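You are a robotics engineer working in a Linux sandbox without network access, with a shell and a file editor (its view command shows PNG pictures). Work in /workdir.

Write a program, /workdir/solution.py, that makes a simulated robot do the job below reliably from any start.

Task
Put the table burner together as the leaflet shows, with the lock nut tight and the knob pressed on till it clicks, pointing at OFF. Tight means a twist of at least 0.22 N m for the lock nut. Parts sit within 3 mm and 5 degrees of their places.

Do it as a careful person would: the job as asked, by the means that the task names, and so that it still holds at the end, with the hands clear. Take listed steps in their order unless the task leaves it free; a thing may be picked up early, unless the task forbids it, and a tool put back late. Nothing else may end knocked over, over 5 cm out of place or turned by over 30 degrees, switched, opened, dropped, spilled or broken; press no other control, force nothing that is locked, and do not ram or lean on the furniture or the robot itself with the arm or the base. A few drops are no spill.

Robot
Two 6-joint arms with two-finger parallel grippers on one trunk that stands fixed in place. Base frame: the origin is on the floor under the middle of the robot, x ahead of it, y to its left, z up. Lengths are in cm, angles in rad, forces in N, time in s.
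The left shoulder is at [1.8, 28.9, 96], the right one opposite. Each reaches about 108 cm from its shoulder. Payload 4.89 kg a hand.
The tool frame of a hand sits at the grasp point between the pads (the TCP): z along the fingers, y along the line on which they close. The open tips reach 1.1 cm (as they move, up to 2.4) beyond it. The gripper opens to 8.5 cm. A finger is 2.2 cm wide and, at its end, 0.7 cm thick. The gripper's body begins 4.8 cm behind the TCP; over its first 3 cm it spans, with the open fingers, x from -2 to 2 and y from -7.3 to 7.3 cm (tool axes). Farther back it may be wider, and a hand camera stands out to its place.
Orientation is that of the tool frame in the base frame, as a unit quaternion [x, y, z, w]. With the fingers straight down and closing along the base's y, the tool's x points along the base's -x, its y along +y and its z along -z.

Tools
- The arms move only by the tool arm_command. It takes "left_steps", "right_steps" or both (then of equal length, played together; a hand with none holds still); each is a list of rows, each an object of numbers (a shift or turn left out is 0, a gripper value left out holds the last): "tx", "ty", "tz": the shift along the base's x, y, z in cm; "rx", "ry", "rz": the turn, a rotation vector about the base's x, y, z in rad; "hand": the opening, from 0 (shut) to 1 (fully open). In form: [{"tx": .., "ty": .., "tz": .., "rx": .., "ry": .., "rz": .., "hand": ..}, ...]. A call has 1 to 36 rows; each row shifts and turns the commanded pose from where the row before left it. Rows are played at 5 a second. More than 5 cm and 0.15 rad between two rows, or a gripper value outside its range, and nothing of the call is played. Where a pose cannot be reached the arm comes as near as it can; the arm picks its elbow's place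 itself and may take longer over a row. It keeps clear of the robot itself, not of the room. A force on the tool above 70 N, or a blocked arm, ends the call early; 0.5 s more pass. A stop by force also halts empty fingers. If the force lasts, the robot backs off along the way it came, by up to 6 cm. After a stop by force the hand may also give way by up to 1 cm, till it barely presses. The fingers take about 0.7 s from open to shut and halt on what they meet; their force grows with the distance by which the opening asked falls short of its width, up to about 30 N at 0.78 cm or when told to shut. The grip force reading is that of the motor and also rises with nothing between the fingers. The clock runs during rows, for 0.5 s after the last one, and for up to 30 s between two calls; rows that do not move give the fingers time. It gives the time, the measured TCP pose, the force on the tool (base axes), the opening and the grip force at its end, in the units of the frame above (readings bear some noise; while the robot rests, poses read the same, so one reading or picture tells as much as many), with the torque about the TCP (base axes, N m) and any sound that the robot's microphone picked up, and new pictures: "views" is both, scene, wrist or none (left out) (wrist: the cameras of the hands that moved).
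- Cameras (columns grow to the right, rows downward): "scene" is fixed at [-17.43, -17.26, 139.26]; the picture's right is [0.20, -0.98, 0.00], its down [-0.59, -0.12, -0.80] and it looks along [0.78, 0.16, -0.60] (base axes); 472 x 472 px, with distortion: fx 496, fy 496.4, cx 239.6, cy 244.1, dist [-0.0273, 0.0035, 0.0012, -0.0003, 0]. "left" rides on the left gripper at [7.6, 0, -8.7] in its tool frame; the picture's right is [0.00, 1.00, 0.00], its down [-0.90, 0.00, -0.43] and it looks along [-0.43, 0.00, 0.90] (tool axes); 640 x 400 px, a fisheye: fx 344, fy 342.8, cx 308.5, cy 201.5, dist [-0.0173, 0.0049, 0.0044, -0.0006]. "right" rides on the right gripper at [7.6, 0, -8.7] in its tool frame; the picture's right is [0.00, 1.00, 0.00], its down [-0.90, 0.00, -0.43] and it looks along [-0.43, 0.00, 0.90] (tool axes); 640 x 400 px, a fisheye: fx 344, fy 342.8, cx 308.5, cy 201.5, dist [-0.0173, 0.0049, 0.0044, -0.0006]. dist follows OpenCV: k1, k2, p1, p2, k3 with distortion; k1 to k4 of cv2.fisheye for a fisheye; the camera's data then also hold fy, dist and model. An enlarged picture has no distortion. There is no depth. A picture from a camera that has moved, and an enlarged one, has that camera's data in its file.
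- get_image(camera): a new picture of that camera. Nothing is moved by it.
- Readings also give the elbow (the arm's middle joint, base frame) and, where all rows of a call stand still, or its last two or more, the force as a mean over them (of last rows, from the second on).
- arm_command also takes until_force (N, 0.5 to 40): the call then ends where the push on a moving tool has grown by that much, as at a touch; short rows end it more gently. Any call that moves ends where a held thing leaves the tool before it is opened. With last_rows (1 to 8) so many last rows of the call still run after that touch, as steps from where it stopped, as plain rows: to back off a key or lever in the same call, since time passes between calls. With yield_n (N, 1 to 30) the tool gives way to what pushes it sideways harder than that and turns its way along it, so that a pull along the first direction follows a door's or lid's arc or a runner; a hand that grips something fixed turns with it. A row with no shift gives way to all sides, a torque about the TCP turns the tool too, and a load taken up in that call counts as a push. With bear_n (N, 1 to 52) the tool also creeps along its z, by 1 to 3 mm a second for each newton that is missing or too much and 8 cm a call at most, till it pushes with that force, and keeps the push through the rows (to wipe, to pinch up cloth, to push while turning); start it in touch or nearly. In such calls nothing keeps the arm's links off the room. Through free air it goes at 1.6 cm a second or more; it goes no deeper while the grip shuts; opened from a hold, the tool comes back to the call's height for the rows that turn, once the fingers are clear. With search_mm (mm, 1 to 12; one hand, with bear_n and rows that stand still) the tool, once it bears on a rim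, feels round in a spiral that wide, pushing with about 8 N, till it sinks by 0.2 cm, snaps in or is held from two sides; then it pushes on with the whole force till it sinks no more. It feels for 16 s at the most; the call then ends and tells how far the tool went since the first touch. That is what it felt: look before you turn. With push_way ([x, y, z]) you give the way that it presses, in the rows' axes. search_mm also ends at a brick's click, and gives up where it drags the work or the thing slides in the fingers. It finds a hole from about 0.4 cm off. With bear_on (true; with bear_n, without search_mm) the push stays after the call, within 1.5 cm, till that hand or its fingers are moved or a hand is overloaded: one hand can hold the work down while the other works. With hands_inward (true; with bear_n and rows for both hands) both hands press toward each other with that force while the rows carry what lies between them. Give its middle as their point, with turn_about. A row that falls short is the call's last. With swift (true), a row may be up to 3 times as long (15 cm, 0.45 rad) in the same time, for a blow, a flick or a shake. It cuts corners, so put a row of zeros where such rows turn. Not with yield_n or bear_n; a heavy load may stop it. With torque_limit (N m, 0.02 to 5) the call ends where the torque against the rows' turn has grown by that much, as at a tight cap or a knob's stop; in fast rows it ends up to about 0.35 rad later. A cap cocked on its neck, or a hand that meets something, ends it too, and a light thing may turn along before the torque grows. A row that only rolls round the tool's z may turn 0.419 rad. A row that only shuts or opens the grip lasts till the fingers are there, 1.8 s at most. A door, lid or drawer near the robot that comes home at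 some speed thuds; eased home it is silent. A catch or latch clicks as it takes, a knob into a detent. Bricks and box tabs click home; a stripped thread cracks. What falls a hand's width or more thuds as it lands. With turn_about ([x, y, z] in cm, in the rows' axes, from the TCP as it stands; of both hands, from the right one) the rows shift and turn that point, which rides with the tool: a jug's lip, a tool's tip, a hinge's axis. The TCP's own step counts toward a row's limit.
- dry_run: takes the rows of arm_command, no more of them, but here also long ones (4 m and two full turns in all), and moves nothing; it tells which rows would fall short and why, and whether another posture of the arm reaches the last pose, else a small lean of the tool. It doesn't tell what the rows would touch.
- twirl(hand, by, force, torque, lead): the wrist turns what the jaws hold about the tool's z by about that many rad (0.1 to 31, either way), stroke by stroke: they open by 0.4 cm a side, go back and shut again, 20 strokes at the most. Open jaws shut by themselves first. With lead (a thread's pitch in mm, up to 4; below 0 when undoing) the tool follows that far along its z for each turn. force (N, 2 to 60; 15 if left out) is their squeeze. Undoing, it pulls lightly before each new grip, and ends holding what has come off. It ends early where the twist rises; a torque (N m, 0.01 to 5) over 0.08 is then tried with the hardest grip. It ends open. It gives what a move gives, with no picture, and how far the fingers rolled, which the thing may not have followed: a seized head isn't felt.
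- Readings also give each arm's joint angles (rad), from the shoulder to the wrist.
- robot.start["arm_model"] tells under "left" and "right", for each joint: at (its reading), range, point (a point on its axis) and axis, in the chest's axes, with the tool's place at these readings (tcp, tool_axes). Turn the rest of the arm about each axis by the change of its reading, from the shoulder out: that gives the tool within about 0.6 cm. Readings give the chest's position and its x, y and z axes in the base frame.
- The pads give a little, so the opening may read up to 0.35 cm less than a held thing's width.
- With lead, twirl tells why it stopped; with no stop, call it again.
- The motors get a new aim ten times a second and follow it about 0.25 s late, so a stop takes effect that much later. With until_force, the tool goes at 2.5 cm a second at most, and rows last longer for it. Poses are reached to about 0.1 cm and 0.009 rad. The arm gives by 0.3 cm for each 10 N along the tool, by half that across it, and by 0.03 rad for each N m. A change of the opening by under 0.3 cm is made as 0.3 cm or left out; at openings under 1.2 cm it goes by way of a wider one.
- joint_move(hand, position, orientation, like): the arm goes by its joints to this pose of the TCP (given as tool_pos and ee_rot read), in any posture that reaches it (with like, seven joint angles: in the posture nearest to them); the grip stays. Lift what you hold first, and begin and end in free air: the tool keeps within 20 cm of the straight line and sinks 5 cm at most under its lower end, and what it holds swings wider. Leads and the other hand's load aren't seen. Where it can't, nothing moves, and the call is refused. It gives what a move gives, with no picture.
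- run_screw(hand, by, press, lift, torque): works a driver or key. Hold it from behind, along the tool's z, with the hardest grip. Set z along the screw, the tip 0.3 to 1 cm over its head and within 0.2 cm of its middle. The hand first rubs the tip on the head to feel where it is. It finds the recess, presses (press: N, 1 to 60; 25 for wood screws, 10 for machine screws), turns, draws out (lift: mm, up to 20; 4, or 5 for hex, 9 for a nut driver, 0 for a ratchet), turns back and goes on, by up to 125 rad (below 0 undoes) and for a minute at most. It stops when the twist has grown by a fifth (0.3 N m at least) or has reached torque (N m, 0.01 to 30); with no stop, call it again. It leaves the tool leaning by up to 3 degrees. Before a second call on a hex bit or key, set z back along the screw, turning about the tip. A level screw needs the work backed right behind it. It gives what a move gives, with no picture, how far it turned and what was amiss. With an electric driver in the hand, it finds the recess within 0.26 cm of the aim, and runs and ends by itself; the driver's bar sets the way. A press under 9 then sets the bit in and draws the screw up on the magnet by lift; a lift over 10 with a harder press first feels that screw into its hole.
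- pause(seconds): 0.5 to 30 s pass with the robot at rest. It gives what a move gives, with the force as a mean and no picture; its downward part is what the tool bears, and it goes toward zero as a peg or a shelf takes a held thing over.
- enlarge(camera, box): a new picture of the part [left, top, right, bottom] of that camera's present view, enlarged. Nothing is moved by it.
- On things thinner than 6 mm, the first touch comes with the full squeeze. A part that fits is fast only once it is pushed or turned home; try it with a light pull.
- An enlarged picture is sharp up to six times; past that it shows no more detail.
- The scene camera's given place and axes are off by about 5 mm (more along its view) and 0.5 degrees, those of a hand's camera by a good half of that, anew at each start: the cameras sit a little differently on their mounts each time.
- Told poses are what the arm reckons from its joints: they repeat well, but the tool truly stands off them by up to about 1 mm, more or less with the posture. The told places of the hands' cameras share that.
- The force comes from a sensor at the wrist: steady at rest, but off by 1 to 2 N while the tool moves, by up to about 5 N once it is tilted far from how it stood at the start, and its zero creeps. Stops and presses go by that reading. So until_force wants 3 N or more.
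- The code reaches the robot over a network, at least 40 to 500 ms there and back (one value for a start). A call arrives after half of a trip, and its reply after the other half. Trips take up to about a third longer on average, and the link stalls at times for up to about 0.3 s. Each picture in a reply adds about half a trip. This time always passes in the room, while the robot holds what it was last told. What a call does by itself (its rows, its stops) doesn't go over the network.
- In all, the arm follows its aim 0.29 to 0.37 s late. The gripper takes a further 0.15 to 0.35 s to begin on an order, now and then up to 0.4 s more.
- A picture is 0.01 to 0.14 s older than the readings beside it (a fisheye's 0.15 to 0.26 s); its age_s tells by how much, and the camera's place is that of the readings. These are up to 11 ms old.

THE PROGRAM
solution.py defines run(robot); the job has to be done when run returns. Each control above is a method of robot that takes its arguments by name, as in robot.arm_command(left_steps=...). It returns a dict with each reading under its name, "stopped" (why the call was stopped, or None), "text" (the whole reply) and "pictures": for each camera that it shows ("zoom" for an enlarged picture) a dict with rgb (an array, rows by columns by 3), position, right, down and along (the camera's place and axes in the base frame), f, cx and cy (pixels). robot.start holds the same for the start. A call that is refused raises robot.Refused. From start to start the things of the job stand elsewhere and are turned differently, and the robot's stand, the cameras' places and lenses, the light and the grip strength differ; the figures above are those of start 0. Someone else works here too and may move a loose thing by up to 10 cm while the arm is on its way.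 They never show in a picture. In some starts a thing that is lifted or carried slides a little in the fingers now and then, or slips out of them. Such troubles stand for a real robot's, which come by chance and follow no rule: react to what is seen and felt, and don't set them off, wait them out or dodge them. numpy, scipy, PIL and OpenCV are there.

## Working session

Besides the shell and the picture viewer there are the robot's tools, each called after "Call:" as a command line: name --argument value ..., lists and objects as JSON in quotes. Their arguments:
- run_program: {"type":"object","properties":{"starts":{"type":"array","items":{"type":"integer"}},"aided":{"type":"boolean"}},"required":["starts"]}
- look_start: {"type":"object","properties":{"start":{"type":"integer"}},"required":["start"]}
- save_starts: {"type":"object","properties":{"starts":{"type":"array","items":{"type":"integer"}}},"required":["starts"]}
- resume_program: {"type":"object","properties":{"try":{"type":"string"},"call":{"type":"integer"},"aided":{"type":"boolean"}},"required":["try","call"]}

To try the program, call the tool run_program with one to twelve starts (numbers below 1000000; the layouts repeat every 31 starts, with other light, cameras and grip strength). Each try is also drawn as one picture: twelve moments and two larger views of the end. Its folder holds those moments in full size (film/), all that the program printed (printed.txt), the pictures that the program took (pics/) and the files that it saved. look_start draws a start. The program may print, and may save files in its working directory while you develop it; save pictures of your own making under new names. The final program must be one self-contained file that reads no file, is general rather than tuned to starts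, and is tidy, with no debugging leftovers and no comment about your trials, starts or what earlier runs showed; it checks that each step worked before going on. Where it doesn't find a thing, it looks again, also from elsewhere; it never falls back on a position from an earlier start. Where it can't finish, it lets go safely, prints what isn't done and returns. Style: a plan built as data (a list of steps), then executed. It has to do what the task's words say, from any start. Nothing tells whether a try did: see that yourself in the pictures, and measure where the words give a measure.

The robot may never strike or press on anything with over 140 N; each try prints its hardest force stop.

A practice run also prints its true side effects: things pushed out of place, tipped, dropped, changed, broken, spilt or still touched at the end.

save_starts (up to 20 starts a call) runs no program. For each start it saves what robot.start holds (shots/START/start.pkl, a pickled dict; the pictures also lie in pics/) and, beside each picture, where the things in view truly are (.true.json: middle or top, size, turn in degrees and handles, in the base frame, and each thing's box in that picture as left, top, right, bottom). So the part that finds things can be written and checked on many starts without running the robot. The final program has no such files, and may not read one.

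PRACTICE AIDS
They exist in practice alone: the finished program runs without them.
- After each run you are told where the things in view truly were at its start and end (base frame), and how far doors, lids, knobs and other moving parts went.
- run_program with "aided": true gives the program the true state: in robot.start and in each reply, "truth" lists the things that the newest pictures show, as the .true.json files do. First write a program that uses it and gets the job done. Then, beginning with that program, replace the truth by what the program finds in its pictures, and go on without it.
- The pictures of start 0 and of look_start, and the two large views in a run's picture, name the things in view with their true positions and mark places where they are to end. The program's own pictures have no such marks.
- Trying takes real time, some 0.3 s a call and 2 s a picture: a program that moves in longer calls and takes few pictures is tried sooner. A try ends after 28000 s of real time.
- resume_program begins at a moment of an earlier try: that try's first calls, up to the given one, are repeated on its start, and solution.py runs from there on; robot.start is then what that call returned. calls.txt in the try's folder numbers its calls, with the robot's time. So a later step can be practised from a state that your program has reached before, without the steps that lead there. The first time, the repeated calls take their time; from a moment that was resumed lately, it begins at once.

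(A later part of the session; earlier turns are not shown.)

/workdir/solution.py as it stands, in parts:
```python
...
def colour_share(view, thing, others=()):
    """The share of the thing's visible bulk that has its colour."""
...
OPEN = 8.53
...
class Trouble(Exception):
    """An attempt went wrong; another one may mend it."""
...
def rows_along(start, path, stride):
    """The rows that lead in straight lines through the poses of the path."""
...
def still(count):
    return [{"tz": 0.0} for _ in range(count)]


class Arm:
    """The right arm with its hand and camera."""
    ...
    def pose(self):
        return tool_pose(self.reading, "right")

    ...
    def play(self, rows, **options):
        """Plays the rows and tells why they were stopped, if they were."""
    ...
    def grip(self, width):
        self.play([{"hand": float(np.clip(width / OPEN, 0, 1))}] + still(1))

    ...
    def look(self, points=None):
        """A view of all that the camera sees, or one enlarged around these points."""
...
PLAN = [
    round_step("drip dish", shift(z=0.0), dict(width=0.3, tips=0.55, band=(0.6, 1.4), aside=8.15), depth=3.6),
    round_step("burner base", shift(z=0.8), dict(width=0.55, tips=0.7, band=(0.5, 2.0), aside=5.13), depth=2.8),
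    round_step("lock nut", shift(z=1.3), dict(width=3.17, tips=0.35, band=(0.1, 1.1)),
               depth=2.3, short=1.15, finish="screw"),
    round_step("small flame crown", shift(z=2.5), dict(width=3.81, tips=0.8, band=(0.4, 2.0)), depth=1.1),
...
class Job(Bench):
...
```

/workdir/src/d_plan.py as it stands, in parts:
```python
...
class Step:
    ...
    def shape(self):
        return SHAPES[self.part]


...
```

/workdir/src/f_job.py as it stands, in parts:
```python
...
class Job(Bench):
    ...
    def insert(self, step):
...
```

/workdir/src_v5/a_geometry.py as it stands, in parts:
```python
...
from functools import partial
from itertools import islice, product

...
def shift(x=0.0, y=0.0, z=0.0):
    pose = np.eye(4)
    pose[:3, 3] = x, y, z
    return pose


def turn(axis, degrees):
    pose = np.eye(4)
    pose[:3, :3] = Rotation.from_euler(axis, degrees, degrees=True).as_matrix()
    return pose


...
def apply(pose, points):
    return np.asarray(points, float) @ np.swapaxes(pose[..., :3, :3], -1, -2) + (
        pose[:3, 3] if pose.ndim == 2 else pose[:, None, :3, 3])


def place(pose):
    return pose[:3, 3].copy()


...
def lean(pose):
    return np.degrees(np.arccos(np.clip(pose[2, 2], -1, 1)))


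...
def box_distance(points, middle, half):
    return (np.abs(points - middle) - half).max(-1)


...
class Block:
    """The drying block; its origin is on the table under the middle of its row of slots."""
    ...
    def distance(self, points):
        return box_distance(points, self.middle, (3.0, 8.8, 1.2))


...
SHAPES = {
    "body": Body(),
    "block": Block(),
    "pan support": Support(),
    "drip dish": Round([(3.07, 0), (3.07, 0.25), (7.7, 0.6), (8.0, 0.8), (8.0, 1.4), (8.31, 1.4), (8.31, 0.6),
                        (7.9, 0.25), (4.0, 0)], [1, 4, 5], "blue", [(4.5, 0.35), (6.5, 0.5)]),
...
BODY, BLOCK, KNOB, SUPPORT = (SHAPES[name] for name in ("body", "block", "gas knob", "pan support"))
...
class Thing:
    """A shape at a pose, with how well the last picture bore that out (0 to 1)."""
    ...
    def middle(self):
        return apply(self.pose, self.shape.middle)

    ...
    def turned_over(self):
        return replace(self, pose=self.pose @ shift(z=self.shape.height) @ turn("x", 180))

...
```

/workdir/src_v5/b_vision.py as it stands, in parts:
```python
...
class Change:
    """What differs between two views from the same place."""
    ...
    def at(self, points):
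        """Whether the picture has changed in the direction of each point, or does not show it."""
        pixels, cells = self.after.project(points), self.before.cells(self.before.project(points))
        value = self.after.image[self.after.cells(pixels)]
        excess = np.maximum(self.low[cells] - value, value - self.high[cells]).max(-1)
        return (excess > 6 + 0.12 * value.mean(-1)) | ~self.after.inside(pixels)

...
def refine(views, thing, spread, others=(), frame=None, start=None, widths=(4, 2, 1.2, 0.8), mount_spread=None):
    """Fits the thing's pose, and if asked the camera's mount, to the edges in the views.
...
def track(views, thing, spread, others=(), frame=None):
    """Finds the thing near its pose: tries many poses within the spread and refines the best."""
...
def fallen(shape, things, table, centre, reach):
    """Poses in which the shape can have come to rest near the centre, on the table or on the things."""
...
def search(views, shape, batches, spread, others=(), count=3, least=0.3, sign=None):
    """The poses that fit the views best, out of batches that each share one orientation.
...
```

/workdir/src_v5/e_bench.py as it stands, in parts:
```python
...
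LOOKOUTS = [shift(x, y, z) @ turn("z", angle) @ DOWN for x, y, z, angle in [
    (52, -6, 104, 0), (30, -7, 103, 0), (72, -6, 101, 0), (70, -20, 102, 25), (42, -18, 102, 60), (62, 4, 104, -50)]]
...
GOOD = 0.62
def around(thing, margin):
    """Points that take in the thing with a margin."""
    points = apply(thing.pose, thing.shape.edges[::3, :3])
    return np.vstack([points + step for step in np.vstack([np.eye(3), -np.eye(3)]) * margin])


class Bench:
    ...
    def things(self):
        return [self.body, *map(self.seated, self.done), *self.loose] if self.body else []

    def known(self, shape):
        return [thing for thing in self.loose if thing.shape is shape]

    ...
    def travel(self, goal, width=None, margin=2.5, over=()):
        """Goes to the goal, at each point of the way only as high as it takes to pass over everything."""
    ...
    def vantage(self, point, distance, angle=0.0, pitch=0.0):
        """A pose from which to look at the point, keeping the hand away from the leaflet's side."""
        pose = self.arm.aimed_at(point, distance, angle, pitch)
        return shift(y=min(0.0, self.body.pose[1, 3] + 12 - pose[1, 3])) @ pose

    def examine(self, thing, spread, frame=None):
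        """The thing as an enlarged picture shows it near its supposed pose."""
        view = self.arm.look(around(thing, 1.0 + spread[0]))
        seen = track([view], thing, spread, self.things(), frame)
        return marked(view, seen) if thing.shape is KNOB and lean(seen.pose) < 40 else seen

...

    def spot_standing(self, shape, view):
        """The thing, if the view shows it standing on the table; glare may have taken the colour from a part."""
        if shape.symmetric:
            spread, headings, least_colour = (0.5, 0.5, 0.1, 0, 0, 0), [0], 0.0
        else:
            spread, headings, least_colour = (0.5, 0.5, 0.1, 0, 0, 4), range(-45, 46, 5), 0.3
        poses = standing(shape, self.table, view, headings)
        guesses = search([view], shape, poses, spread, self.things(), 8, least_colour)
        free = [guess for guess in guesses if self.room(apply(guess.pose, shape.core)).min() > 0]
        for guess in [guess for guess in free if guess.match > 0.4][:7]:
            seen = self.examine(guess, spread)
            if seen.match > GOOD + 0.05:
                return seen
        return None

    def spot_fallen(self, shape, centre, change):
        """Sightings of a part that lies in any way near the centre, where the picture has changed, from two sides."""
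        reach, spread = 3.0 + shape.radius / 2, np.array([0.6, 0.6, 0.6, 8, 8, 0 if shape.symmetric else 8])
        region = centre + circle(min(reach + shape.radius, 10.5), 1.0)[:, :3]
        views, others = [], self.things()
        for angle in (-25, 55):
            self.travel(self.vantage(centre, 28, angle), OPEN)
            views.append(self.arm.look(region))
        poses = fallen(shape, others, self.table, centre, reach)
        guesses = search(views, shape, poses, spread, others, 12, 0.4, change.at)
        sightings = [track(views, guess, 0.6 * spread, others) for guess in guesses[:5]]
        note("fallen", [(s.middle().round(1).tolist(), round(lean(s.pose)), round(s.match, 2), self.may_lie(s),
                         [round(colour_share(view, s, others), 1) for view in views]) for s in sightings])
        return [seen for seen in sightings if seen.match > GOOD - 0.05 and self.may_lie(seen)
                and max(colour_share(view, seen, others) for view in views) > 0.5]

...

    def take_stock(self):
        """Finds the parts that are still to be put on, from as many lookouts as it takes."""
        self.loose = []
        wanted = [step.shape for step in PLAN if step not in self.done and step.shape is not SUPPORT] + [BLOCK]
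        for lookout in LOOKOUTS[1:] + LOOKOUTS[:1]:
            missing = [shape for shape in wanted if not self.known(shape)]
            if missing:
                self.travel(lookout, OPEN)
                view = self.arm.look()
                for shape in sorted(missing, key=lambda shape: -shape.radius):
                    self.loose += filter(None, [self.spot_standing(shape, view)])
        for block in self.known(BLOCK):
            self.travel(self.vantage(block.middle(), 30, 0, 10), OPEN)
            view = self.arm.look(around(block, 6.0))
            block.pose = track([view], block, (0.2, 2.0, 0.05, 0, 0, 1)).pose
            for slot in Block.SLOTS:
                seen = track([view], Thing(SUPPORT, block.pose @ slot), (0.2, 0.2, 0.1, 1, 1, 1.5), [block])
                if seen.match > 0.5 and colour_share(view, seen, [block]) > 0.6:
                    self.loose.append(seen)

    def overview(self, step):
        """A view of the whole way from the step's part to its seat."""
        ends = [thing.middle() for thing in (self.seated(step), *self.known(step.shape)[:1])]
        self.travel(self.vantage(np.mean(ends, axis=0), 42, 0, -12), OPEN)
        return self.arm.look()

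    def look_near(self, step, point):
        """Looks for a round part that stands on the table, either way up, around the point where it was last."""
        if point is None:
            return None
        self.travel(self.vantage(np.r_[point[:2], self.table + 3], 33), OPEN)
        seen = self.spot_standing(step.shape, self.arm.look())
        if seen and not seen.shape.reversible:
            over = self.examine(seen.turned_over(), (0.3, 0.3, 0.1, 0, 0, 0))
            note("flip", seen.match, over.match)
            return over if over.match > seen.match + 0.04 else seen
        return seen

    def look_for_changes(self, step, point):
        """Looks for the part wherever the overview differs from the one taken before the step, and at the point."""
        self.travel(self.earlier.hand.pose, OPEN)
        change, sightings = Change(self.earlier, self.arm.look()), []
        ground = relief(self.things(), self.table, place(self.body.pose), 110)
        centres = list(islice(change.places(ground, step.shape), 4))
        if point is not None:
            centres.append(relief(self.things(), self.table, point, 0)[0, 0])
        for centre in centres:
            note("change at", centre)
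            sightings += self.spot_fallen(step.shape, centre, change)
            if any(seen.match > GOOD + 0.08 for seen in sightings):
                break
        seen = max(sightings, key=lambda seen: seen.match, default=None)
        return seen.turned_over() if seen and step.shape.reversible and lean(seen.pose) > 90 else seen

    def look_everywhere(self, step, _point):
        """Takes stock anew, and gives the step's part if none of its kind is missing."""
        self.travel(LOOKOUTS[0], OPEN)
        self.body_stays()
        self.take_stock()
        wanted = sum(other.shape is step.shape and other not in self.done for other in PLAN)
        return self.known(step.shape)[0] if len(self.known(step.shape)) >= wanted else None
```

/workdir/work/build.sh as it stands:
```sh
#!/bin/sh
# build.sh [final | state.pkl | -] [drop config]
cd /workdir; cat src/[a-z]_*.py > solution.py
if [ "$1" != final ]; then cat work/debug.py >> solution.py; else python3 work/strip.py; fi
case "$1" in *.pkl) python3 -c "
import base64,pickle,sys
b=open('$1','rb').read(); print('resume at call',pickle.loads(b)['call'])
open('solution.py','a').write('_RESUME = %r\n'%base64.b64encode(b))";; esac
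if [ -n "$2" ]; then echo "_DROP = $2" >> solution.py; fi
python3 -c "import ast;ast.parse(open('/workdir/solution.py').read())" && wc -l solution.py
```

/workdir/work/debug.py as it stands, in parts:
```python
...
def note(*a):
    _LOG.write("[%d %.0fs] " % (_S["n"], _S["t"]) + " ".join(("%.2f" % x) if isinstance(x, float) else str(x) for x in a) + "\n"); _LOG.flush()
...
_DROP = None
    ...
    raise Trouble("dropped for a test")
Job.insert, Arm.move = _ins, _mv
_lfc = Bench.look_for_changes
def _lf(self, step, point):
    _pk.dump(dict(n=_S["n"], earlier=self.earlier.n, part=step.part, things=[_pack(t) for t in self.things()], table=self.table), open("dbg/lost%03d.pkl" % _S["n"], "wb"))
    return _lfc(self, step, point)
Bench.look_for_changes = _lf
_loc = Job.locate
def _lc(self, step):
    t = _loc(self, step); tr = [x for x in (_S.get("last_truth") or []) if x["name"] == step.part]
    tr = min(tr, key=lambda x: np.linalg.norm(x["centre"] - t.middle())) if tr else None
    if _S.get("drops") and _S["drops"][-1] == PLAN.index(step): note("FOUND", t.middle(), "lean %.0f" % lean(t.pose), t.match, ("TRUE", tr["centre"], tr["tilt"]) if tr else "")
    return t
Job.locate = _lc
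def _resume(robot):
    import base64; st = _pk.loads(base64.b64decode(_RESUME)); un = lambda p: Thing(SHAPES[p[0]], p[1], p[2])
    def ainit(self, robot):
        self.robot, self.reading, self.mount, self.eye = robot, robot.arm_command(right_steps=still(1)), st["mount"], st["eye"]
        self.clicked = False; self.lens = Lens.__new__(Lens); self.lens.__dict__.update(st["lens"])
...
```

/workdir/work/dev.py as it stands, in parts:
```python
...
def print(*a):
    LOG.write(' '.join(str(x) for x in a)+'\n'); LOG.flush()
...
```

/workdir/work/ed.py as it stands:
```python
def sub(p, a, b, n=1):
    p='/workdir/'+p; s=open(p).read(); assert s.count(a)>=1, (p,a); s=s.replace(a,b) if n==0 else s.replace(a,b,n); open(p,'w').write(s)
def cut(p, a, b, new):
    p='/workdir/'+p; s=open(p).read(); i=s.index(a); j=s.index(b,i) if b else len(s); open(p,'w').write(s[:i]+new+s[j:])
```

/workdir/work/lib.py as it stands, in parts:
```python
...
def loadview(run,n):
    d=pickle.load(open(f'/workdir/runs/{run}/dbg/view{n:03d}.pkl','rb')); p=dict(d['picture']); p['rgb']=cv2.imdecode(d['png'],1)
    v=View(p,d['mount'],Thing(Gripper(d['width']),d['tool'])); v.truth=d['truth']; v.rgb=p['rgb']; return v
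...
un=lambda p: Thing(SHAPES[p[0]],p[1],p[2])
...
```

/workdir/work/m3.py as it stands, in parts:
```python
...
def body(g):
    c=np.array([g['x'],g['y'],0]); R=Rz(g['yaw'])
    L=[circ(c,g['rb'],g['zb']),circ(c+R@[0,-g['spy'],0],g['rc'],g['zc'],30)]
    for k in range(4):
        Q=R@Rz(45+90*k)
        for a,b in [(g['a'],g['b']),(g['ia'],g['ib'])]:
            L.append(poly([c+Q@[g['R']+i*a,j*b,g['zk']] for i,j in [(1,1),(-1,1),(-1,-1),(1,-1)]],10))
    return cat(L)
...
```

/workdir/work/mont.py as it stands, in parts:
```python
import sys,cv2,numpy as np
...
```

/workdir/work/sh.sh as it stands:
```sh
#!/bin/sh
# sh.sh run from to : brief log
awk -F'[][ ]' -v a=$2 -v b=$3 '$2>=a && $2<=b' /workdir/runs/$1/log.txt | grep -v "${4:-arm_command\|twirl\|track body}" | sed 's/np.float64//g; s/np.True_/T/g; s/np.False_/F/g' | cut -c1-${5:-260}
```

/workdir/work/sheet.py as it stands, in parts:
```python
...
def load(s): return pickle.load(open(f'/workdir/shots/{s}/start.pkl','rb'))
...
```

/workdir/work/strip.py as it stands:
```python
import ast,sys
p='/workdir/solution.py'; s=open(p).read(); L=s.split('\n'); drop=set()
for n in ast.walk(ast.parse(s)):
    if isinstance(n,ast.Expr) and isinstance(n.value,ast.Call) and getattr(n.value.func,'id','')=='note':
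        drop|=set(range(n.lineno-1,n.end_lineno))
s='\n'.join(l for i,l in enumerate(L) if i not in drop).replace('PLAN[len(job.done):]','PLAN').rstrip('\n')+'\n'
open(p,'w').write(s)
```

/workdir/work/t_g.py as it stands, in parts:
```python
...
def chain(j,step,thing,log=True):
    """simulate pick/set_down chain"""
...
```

```bash
cd /workdir; work/sh.sh 029_start1029 367 392 "track body\|search" 330; ls runs/029_start1029/dbg | grep "^3[6-9]"; cat work/t_v.py; work/sh.sh 029_start1026 264 276 "xx" 300
```

```text
[367 855s] track pan support at [48.3   4.34 80.03] lean 2.0 head -46.1 change [-0.06 -0.01 -0.01  0.18 -0.37  0.09] match 0.92 colour 1.00 0.6s ('TRUE', [50.0, 2.5, 83.6], [79.8, 87.5], 134.0, 3)
[367 855s] confirm pan support [-0.07 -0.01 -0.    0.18  2.13  0.09] 0.92
[367 855s] ==== STEP 9 pan support
[368 859s]     arm_command 11  [8.53] [65.5, -5.37, 112.9] F [0.2, -0.5, 0.5] M [0.07, -0.01, -0.02] w 8.52 0.00 
[369 859s] grip 1.37 (True, 0.0, 1.4, (10.774375019246712))
[370 864s]     arm_command 16  [2.61] [88.16, -1.29, 86.3] F [-0.5, 0.0, 0.2] M [0.01, -0.08, -0.01] w 2.59 0.00 
[371 864s] track pan support at [88.47 -1.27 74.57] lean 2.9 head -7.0 change [ 0.03  0.07  0.07 -0.09 -0.35 -0.43] match 0.97 colour 1.00 0.6s ('TRUE', [91.0, -1.7, 78.1], [74.3, 82.0], 173.0, 3)
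[372 866s]     arm_command 3   [88.51, -1.3, 83.83] F [-1.1, 0.5, 0.4] M [-0.08, -0.13, -0.02] w 2.59 0.20 
[373 868s]     arm_command 5 {'until_force': 5.0}  [88.97, -1.27, 81.87] F [-0.8, -0.6, 0.0] M [0.09, -0.1, 0.02] w 2.59 0.10 
[374 869s]     arm_command 2  [0.0] [88.97, -1.29, 81.89] F [-0.6, -1.1, 0.3] M [0.01, -0.07, 0.01] w 1.20 26.60 
[375 871s]     arm_command 7   [88.95, -1.27, 84.92] F [-0.9, -0.1, -0.1] M [0.01, -0.12, 0.0] w 0.00 22.20 stopped in row 7 (right hand): the held thing left the tool; the commanded pose is now the measured one
[375 871s] TROUBLE a move was stopped in row 7 (right hand): the held thing left the tool; the commanded pose is now the measured one
[376 873s]     arm_command 4   [88.37, -1.18, 87.89] F [-0.9, -0.4, -0.1] M [0.04, -0.12, 0.0] w 0.00 21.50 
[377 877s]     arm_command 13  [8.53] [52.02, -6.1, 103.94] F [-0.7, -0.1, 0.2] M [0.01, -0.11, -0.02] w 8.52 0.10 
[379 880s]     arm_command 9  [8.53] [29.99, -6.98, 103.08] F [0.0, -0.2, 0.0] M [0.04, 0.0, 0.0] w 8.52 0.00 
[381 885s]     arm_command 14  [8.53] [72.06, -6.0, 100.93] F [-0.7, -0.2, 0.3] M [0.02, -0.11, 0.0] w 8.52 0.10 
[383 885s] track block at [88.33 -3.58 74.08] lean 0.0 head -7.0 change [0.08 0.09 0.03 0.   0.   0.01] match 0.93 colour 1.00 0.7s ('TRUE', [89.3, -3.7, 75.2], [74.0, 76.4], -7.0, 0)
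[384 890s]     arm_command 7  [8.53] [81.01, -3.66, 92.49] F [-0.5, -0.2, 0.9] M [0.02, -0.05, -0.01] w 8.52 0.00 
[385 890s] track block at [88.23 -3.54 74.07] lean 0.0 head -7.0 change [-0.11  0.02 -0.02  0.    0.   -0.01] match 0.94 colour 0.93 0.4s ('TRUE', [89.3, -3.7, 75.2], [74.0, 76.4], -7.0, 0)
[385 890s] track pan support at [88.63  3.22 74.5 ] lean 3.3 head -8.3 change [-0.32  0.16 -0.09 -0.37  0.26 -1.27] match 0.24 colour 0.00 0.3s ('TRUE', [91.7, -1.7, 75.9], [71.2, 80.5], 173.0, 65)
[385 890s] track pan support at [88.36 -1.38 74.56] lean 3.7 head -7.0 change [-0.03 -0.04 -0.01  2.12 -0.01 -0.01] match 0.67 colour 0.85 0.3s ('TRUE', [91.7, -1.7, 75.9], [71.2, 80.5], 173.0, 65)
[385 890s] track pan support at [87.87 -5.72 74.57] lean 3.0 head -7.3 change [ 0.   -0.01  0.   -0.12  0.03 -0.28] match 0.97 colour 1.00 0.3s ('TRUE', [90.4, -6.1, 78.1], [74.3, 82.0], 173.0, 3)
[385 890s] track pan support at [ 87.37 -10.11  74.52] lean 3.3 head -7.3 change [ 0.04 -0.03 -0.04 -0.    0.27 -0.33] match 0.90 colour 1.00 0.3s ('TRUE', [89.9, -10.4, 78.1], [74.3, 82.0], 173.0, 3)
[385 890s] grip 1.39 (True, 0.0, 1.4, (11.20151904905798))
[386 894s]     arm_command 6  [2.61] [87.93, -1.77, 86.3] F [-0.6, -0.3, 0.0] M [0.04, -0.08, 0.0] w 2.59 0.00 
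[387 894s] track pan support at [88.51 -0.98 74.47] lean 5.1 head -4.1 change [ 0.1   0.41 -0.1   1.49  0.54  2.81] match 0.66 colour 0.85 0.6s ('TRUE', [91.7, -1.7, 75.9], [71.2, 80.5], 173.0, 65)
[388 896s]     arm_command 3   [88.61, -1.6, 83.75] F [-0.8, -0.2, 0.5] M [0.01, -0.1, -0.01] w 2.59 0.00 
[389 898s]     arm_command 5 {'until_force': 5.0}  [88.97, -1.51, 81.79] F [-0.7, 0.0, 0.3] M [-0.01, -0.08, -0.01] w 2.59 0.00 
[390 900s]     arm_command 2  [0.0] [88.98, -1.51, 81.8] F [-0.8, -0.4, 0.3] M [0.04, -0.1, 0.0] w 0.00 21.30 
[391 902s]     arm_command 2  [2.61] [88.98, -1.51, 81.8] F [-0.5, -0.3, 0.3] M [0.02, -0.07, 0.0] w 2.59 0.10 
[391 902s] TROUBLE the fingers did not close on it as they should
[392 903s]     arm_command 5   [88.5, -1.65, 84.78] F [-0.3, -0.9, -0.5] M [0.12, -0.07, 0.0] w 2.59 0.00 
360_pan_support.jpg
367_pan_support.jpg
371_pan_support.jpg
378_body.jpg
383_block.jpg
385_block.jpg
385_pan_support.jpg
387_pan_support.jpg
394_body.jpg
399_block.jpg
import sys; sys.path.insert(0,'/workdir/work')
from lib import *
ims=[];names=[]
for a in sys.argv[2:]:
    run,ns=a.split(':')
    for n in ns.split(','):
        v=loadview(run,int(n)); ims.append(v.rgb[...,::-1]); names.append(run+':'+n)
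mont(ims,int(sys.argv[1]),640,names=names)
[264 711s]     arm_command 18   [43.06, -9.93, 85.24] F [-0.5, 0.3, 0.4] M [-0.06, -0.08, 0.0] w 0.00 17.30 stopped in row 9 (right hand): the held thing left the tool; the commanded pose is now the measured one
[264 711s] TROUBLE a move was stopped in row 9 (right hand): the held thing left the tool; the commanded pose is now the measured one
[265 712s]     arm_command 5   [43.02, -9.97, 88.25] F [-0.9, 0.0, 0.2] M [-0.02, -0.14, -0.01] w 0.00 17.50 
[266 716s]     arm_command 8  [8.53] [36.3, -9.96, 98.14] F [-0.1, 0.3, 0.2] M [-0.03, -0.03, -0.01] w 8.51 0.10 
[267 716s] search small enamel disc [([35.0, -10.9, 74.8], 0, 0.75), ([46.5, 20.8, 74.8], 0, 0.67), ([46.7, 21.0, 74.8], 0, 0.67), ([43.6, 17.9, 74.7], 0, 0.55), ([34.4, 22.0, 74.8], 0, 0.53)] 0.9s
[268 716s] track small enamel disc at [ 35.15 -10.84  73.7 ] lean 0.0 head 0.0 change [ 0.13  0.07 -0.34  0.    0.    0.  ] match 0.51 colour 1.00 0.6s ('TRUE', [35.2, -11.0, 74.7], [74.0, 75.5], 89.0, 180)
[269 716s] track small enamel disc at [45.91 20.53 73.99] lean 0.0 head 0.0 change [-0.55 -0.3  -0.06  0.    0.    0.  ] match 0.39 colour 0.78 0.4s ('TRUE', [35.2, -11.0, 74.7], [74.0, 75.5], 89.0, 180)
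[270 716s] track small enamel disc at [45.91 20.25 73.98] lean 0.0 head 0.0 change [-0.76 -0.72 -0.03  0.    0.    0.  ] match 0.41 colour 0.67 0.4s ('TRUE', [35.2, -11.0, 74.7], [74.0, 75.5], 89.0, 180)
[271 716s] track small enamel disc at [44.1  18.12 73.96] lean 0.0 head 0.0 change [ 0.53  0.23 -0.01  0.    0.    0.  ] match 0.28 colour 0.67 0.6s ('TRUE', [35.2, -11.0, 74.7], [74.0, 75.5], 89.0, 180)
[272 716s] track small enamel disc at [34.82 22.06 74.03] lean 0.0 head 0.0 change [0.38 0.02 0.01 0.   0.   0.  ] match 0.36 colour 0.89 0.5s ('TRUE', [35.2, -11.0, 74.7], [74.0, 75.5], 89.0, 180)
[273 716s] track small enamel disc at [45.68 20.3  74.15] lean 0.0 head 0.0 change [0.43 1.23 0.12 0.   0.   0.  ] match 0.43 colour 0.78 0.4s ('TRUE', [35.2, -11.0, 74.7], [74.0, 75.5], 89.0, 180)
[274 726s]     arm_command 11  [8.53] [65.98, -11.17, 110.49] F [0.0, 0.0, 0.3] M [0.0, 0.0, 0.01] w 8.51 0.20 
[275 726s] change at [ 82.8  -19.57  74.01]
[276 730s]     arm_command 12  [8.53] [78.78, -17.84, 90.68] F [-0.8, 0.2, 0.1] M [-0.04, -0.12, 0.01] w 8.51 0.00 
```

```bash
cd /workdir; python3 work/t_v.py 3 029_start1029:383,385,387 029_start1027:278,282,284; cat work/lib.py | head -40; cat work/mid.py
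```

```text
import pickle,json,glob,time
src=''.join(open(f).read() for f in sorted(glob.glob('/workdir/src/[a-z]_*.py')))
exec(compile(src,'/workdir/work/_ab.py','exec')); open('/workdir/work/_ab.py','w').write(src)
from mont import mont
np.set_printoptions(precision=2,suppress=True,linewidth=170)
def toolpose(p,q):
    T=np.eye(4); T[:3,:3]=Rotation.from_quat(q).as_matrix(); T[:3,3]=p; return T
def overlay(view,things,others=(),im=None,k=1):
    if im is None: im=cv2.resize((255*(view.image[...,::-1]/255)**.75).astype(np.uint8),None,fx=k,fy=k,interpolation=cv2.INTER_CUBIC)
    for t in things:
        for u in view.project(apply(t.pose,visible_edges(view,t,others)[:,:3])):
            u=np.round((u+.5)*k-.5).astype(int); cv2.circle(im,tuple(map(int,u)),1,(0,255,0),-1)
    return im
def truth(s):
    T={}
    for c in ['scene','left','right']:
        for x in json.load(open(f'/workdir/shots/{s}/pics/000_{c}.true.json'))['things']:
            if x['name']=='pan support': T.setdefault('sup',{})[round(x['centre'][1])]=x
            else: T[x['name']]=x
    return T
def loadview(run,n):
    d=pickle.load(open(f'/workdir/runs/{run}/dbg/view{n:03d}.pkl','rb')); p=dict(d['picture']); p['rgb']=cv2.imdecode(d['png'],1)
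    v=View(p,d['mount'],Thing(Gripper(d['width']),d['tool'])); v.truth=d['truth']; v.rgb=p['rgb']; return v
def note(*a): print(*a)
un=lambda p: Thing(SHAPES[p[0]],p[1],p[2])
def nm(shape): return next(k for k,v in SHAPES.items() if v is shape)
"""mid.py run step dropcall : resume inside a step, just after a drop"""
import sys,pickle,base64,glob,os,re
run,i,n=sys.argv[1],int(sys.argv[2]),int(sys.argv[3])
os.system(f'/workdir/work/build.sh runs/{run}/dbg/state{i:02d}.pkl')
st=pickle.load(open(f'/workdir/runs/{run}/dbg/state{i:02d}.pkl','rb'))
v=min(k for k in (int(f[-7:-4]) for f in glob.glob(f'/workdir/runs/{run}/dbg/view*.pkl')) if k>st['call'])
d=pickle.load(open(f'/workdir/runs/{run}/dbg/view{v:03d}.pkl','rb')); d['truth']=None
l=[x for x in open(f'/workdir/runs/{run}/log.txt') if x.startswith(f'[{n} ') and 'DROP' in x][0]
p=[float(x) for x in re.findall(r'\[([^\]]*)\]',l)[1].split()]
open('/workdir/solution.py','a').write('_MID = %r\n'%base64.b64encode(pickle.dumps((d,p)))); print(v,p)
```

View /workdir/work/a.png

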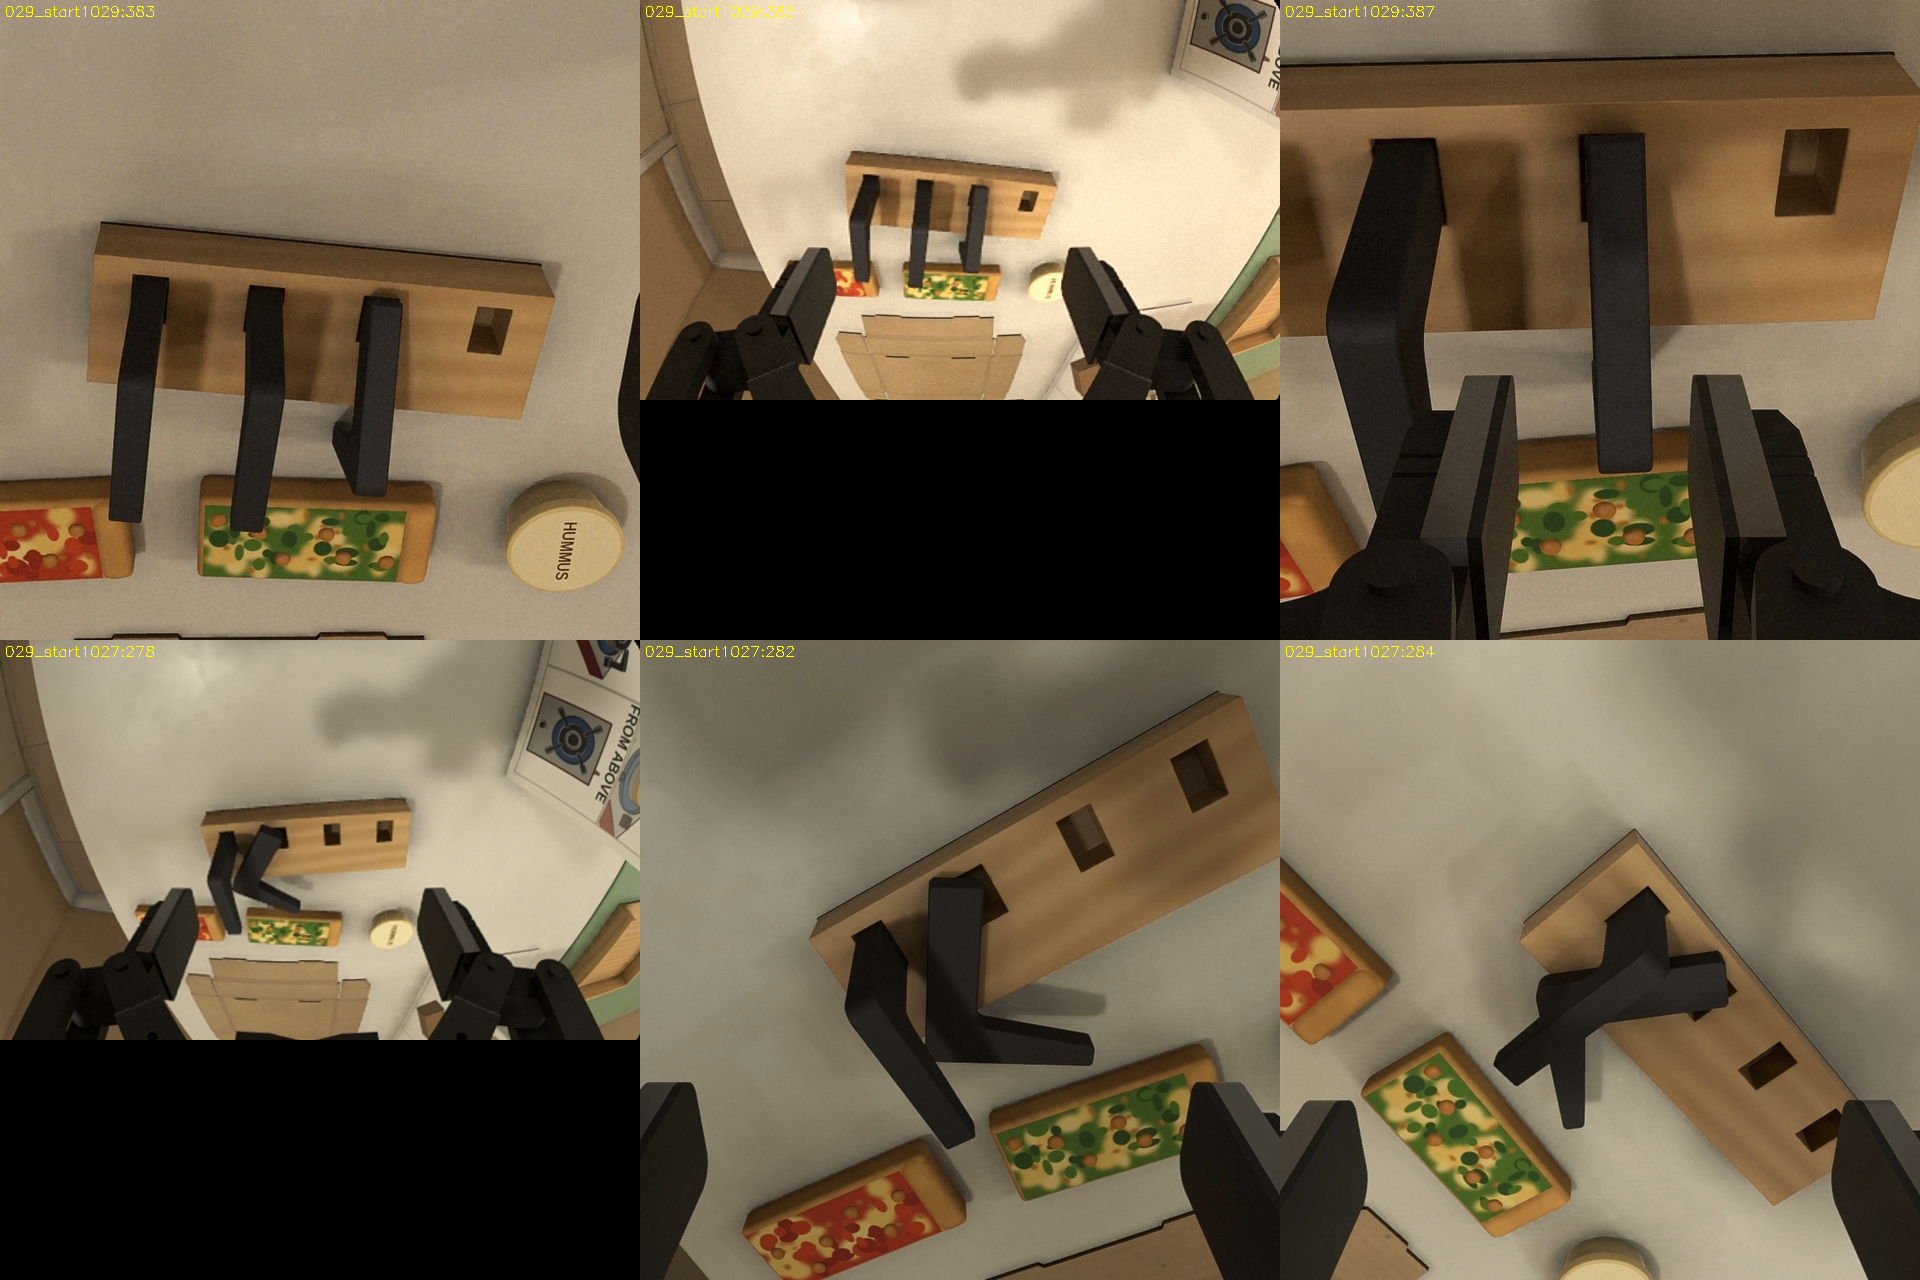

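```bash
cd /workdir; cat > work/t_h.py <<'E'
import sys; sys.path.insert(0,'/workdir/work')
from lib import *
def case(run,lost,vs,centre):
    d=pickle.load(open(f'/workdir/runs/{run}/dbg/lost{lost:03d}.pkl','rb'))
    others=[un(t) for t in d['things']]; shape=SHAPES[d['part']]
    change=Change(loadview(run,d['earlier']),loadview(run,lost+2)); views=[loadview(run,n) for n in vs]
    reach, spread = 3.0 + shape.radius / 2, np.array([0.6, 0.6, 0.6, 8, 8, 0 if shape.symmetric else 8])
    t=time.time()
    g=search(views, shape, fallen(shape, others, d['table'], np.array(centre), reach), spread, others, 12, 0.4, change.at)
    s=[track(views, x, 0.6*spread, others) for x in g[:5]]
    print([(x.middle().round(1).tolist(),round(lean(x.pose)),round(x.match,2)) for x in s],time.time()-t)
    return views,others,change,s,d
if __name__=='__main__':
    views,others,change,s,d=case('029_start1027',278,(282,284),(91.09,-6.65,76.19))
    best=None
    for roll in (90,-90):
      for a in range(0,360,10):
        p=shift(90.9,-4.3,76.9)@turn('z',a)@turn('x',roll)@shift(-2.4,0,-3.7)
        f=refine(views,Thing(SUPPORT,p),(.5,.5,.3,3,3,3),others,widths=(8,4,2,1))[0]
        if best is None or f.match>best.match: best=f
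    print('true',best.middle(),lean(best.pose),best.match,'sign',change.at(apply(best.pose,SUPPORT.core)).astype(int))
    for name,o in (('all',others),('no standing',[t for t in others if t.shape is not SUPPORT])):
        P=np.vstack(list(fallen(SUPPORT,o,d['table'],np.array((91.09,-6.65,76.19)),5.8)))
        e=np.linalg.norm(apply(P,SUPPORT.core)-apply(best.pose,SUPPORT.core),axis=-1).max(1); print(name,len(P),np.sort(e)[:3])
E
python3 work/t_h.py
```

```text
[([91.0, -7.0, 77.1], 76, 0.57), ([90.9, -7.0, 77.2], 76, 0.55), ([89.9, -6.6, 79.6], 67, 0.4), ([86.0, -5.4, 79.1], 172, 0.47), ([90.7, -3.7, 76.8], 78, 0.41)] 23.036970615386963
true [91.67 -5.56 76.9 ] 90.7185713927558 0.6748949077142998 sign [1 1 1 1 1 0 1 1 1 1 1 1 1]
all 932025 [1.52 1.57 1.62]
no standing 1020746 [0.38 0.51 0.72]
```

```bash
cd /workdir; cat work/ed.py; python3 - <<'E'
import sys; sys.path.insert(0,'work')
from ed import *
G,B='src/a_geometry.py','src/e_bench.py'
sub(G,'''        return box_distance(points, self.middle, (3.0, 8.8, 1.2))
''','''        slots = np.min([box_distance(points, (0, slot[1, 3], 2.5), (1.05, 0.65, 2.0)) for slot in self.SLOTS], axis=0)
        return np.maximum(box_distance(points, self.middle, (3.0, 8.8, 1.2)), -slots)
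''')
sub(G,'from itertools import islice, product','from itertools import chain, islice, product')
sub(B,'''    def spot_standing(self, shape, view):
''','''    def spot_standing(self, shape, view, either_way_up):
''')
sub(B,'''            seen = self.examine(guess, spread)
            if seen.match > GOOD + 0.05:
''','''            seen = self.examine(guess, spread)
            if either_way_up and not shape.reversible:
                over = self.examine(guess.turned_over(), spread)
                note("flip", seen.match, over.match)
                seen = over if over.match > seen.match + 0.04 else seen
            if seen.match > GOOD + 0.05:
''')
cut(B,'''        seen = self.spot_standing(step.shape, self.arm.look())
''','''    def look_for_changes''','''        return self.spot_standing(step.shape, self.arm.look(), True)

''')
sub(B,'''        views, others = [], self.things()
        for angle in (-25, 55):
            self.travel(self.vantage(centre, 28, angle), OPEN)
            views.append(self.arm.look(region))
        poses = fallen(shape, others, self.table, centre, reach)
''','''        views, others = self.views_of(centre, region, (-25, 55)), self.things()
        poses = fallen(shape, others, self.table, centre, reach)
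        if shape is SUPPORT:
            under_arms = [thing for thing in others if thing.shape is not SUPPORT]
            poses = chain(poses, fallen(shape, under_arms, self.table, centre, reach))
''')
sub(B,'''    def examine(self, thing''','''    def views_of(self, centre, region, angles, pitch=0.0):
        """Views of the region around the centre, one from each of the angles."""
        views = []
        for angle in angles:
            self.travel(self.vantage(centre, 28, angle, pitch), OPEN)
            views.append(self.arm.look(region))
        return views

    def examine(self, thing''')
cut(B,'''    def take_stock(self):''','''    def overview''','''    def spot_supports(self, block):
        """The supports that stand in the block; it takes two sides to tell them from one that has tipped over."""
        views = self.views_of(block.middle(), around(block, 6.0), (0, 55), 10)
        block.pose = track(views, block, (0.2, 2.0, 0.05, 0, 0, 1)).pose
        supposed, supports = [Thing(SUPPORT, block.pose @ slot) for slot in Block.SLOTS], []
        for guess in supposed:
            others = [block] + [other for other in supposed if other is not guess]
            seen = track(views, guess, (0.2, 0.2, 0.1, 1, 1, 1.5), others)
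            note("slot", place(seen.pose), seen.match, [(round(refine([view], seen, (0.05,) * 3 + (0.5,) * 3, others,
                 widths=(1.2, 0.8))[0].match, 2), round(colour_share(view, seen, others), 2)) for view in views])
            if seen.match > 0.5 and min(colour_share(view, seen, others) for view in views) > 0.6:
                supports.append(seen)
        return supports

    def take_stock(self, lost=None):
        """Finds the parts that are still to be put on, from as many lookouts as it takes."""
        self.loose = []
        wanted = [step.shape for step in PLAN if step not in self.done and step.shape is not SUPPORT] + [BLOCK]
        for lookout in LOOKOUTS[1:] + LOOKOUTS[:1]:
            missing = [shape for shape in wanted if not self.known(shape)]
            if missing:
                self.travel(lookout, OPEN)
                view = self.arm.look()
                for shape in sorted(missing, key=lambda shape: -shape.radius):
                    self.loose += filter(None, [self.spot_standing(shape, view, shape is lost)])
        for block in self.known(BLOCK):
            self.loose += self.spot_supports(block)

''')
sub(B,'''        self.take_stock()
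        wanted = sum(''','''        self.take_stock(step.shape)
        wanted = sum(''')
sub('work/debug.py','''Job.insert, Arm.move = _ins, _mv
''','''Job.insert, Arm.move = _ins, _mv
_pick, _lift = Job.pick, Job.lift
def _pk2(self, step, thing):
    _S["step"] = PLAN.index(step); return _pick(self, step, thing)
def _lt(self):
    i = _S["step"]; rnd = _S.setdefault("rnd", np.random.default_rng(int(abs(self.body.pose[0, 3]) * 1e4)))
    if _DROP and i in _DROP.get("lift", ()) and _S.setdefault("lifts", []).count(i) < 1:
        _S["lifts"].append(i)
        if rnd.random() < _DROP["pl"]:
            _S.setdefault("drops", []).append(i)
            rows = rows_along(self.pose, [shift(z=3.0) @ self.pose], 0.6) + still(3); k = int(rnd.integers(2, 7))
            rows[k]["hand"] = float((self.width + 0.35) / OPEN)
            self.play(rows); self.grip(0.0); note("DROP in lift", k, place(self.pose), "w", self.width)
            raise Trouble("dropped for a test")
    return _lift(self)
Job.pick, Job.lift = _pk2, _lt
''')
E
sed -n '/def look_near/,/def look_for_changes/p' src/e_bench.py; work/build.sh - "dict(steps=(),p=0,lift=range(8,12),pl=0.75)"; echo "_ONLY = [8,9,10,11]" >> solution.py
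```

```text
def sub(p, a, b, n=1):
    p='/workdir/'+p; s=open(p).read(); assert s.count(a)>=1, (p,a); s=s.replace(a,b) if n==0 else s.replace(a,b,n); open(p,'w').write(s)
def cut(p, a, b, new):
    p='/workdir/'+p; s=open(p).read(); i=s.index(a); j=s.index(b,i) if b else len(s); open(p,'w').write(s[:i]+new+s[j:])
    def look_near(self, step, point):
        """Looks for a round part that stands on the table, either way up, around the point where it was last."""
        if point is None:
            return None
        self.travel(self.vantage(np.r_[point[:2], self.table + 3], 33), OPEN)
        return self.spot_standing(step.shape, self.arm.look(), True)

    def look_for_changes(self, step, point):
1758 solution.py
```

```bash
cd /workdir; sed -i 's/if rnd.random() < _DROP\["pl"\]:/if rnd.random() < (_DROP["pl"] if i >= 8 else _DROP.get("pr", 0)):/' work/debug.py; work/build.sh - "dict(steps=(),p=0,lift=range(12),pl=0.75,pr=0.2)"
```

```text
1758 solution.py
```

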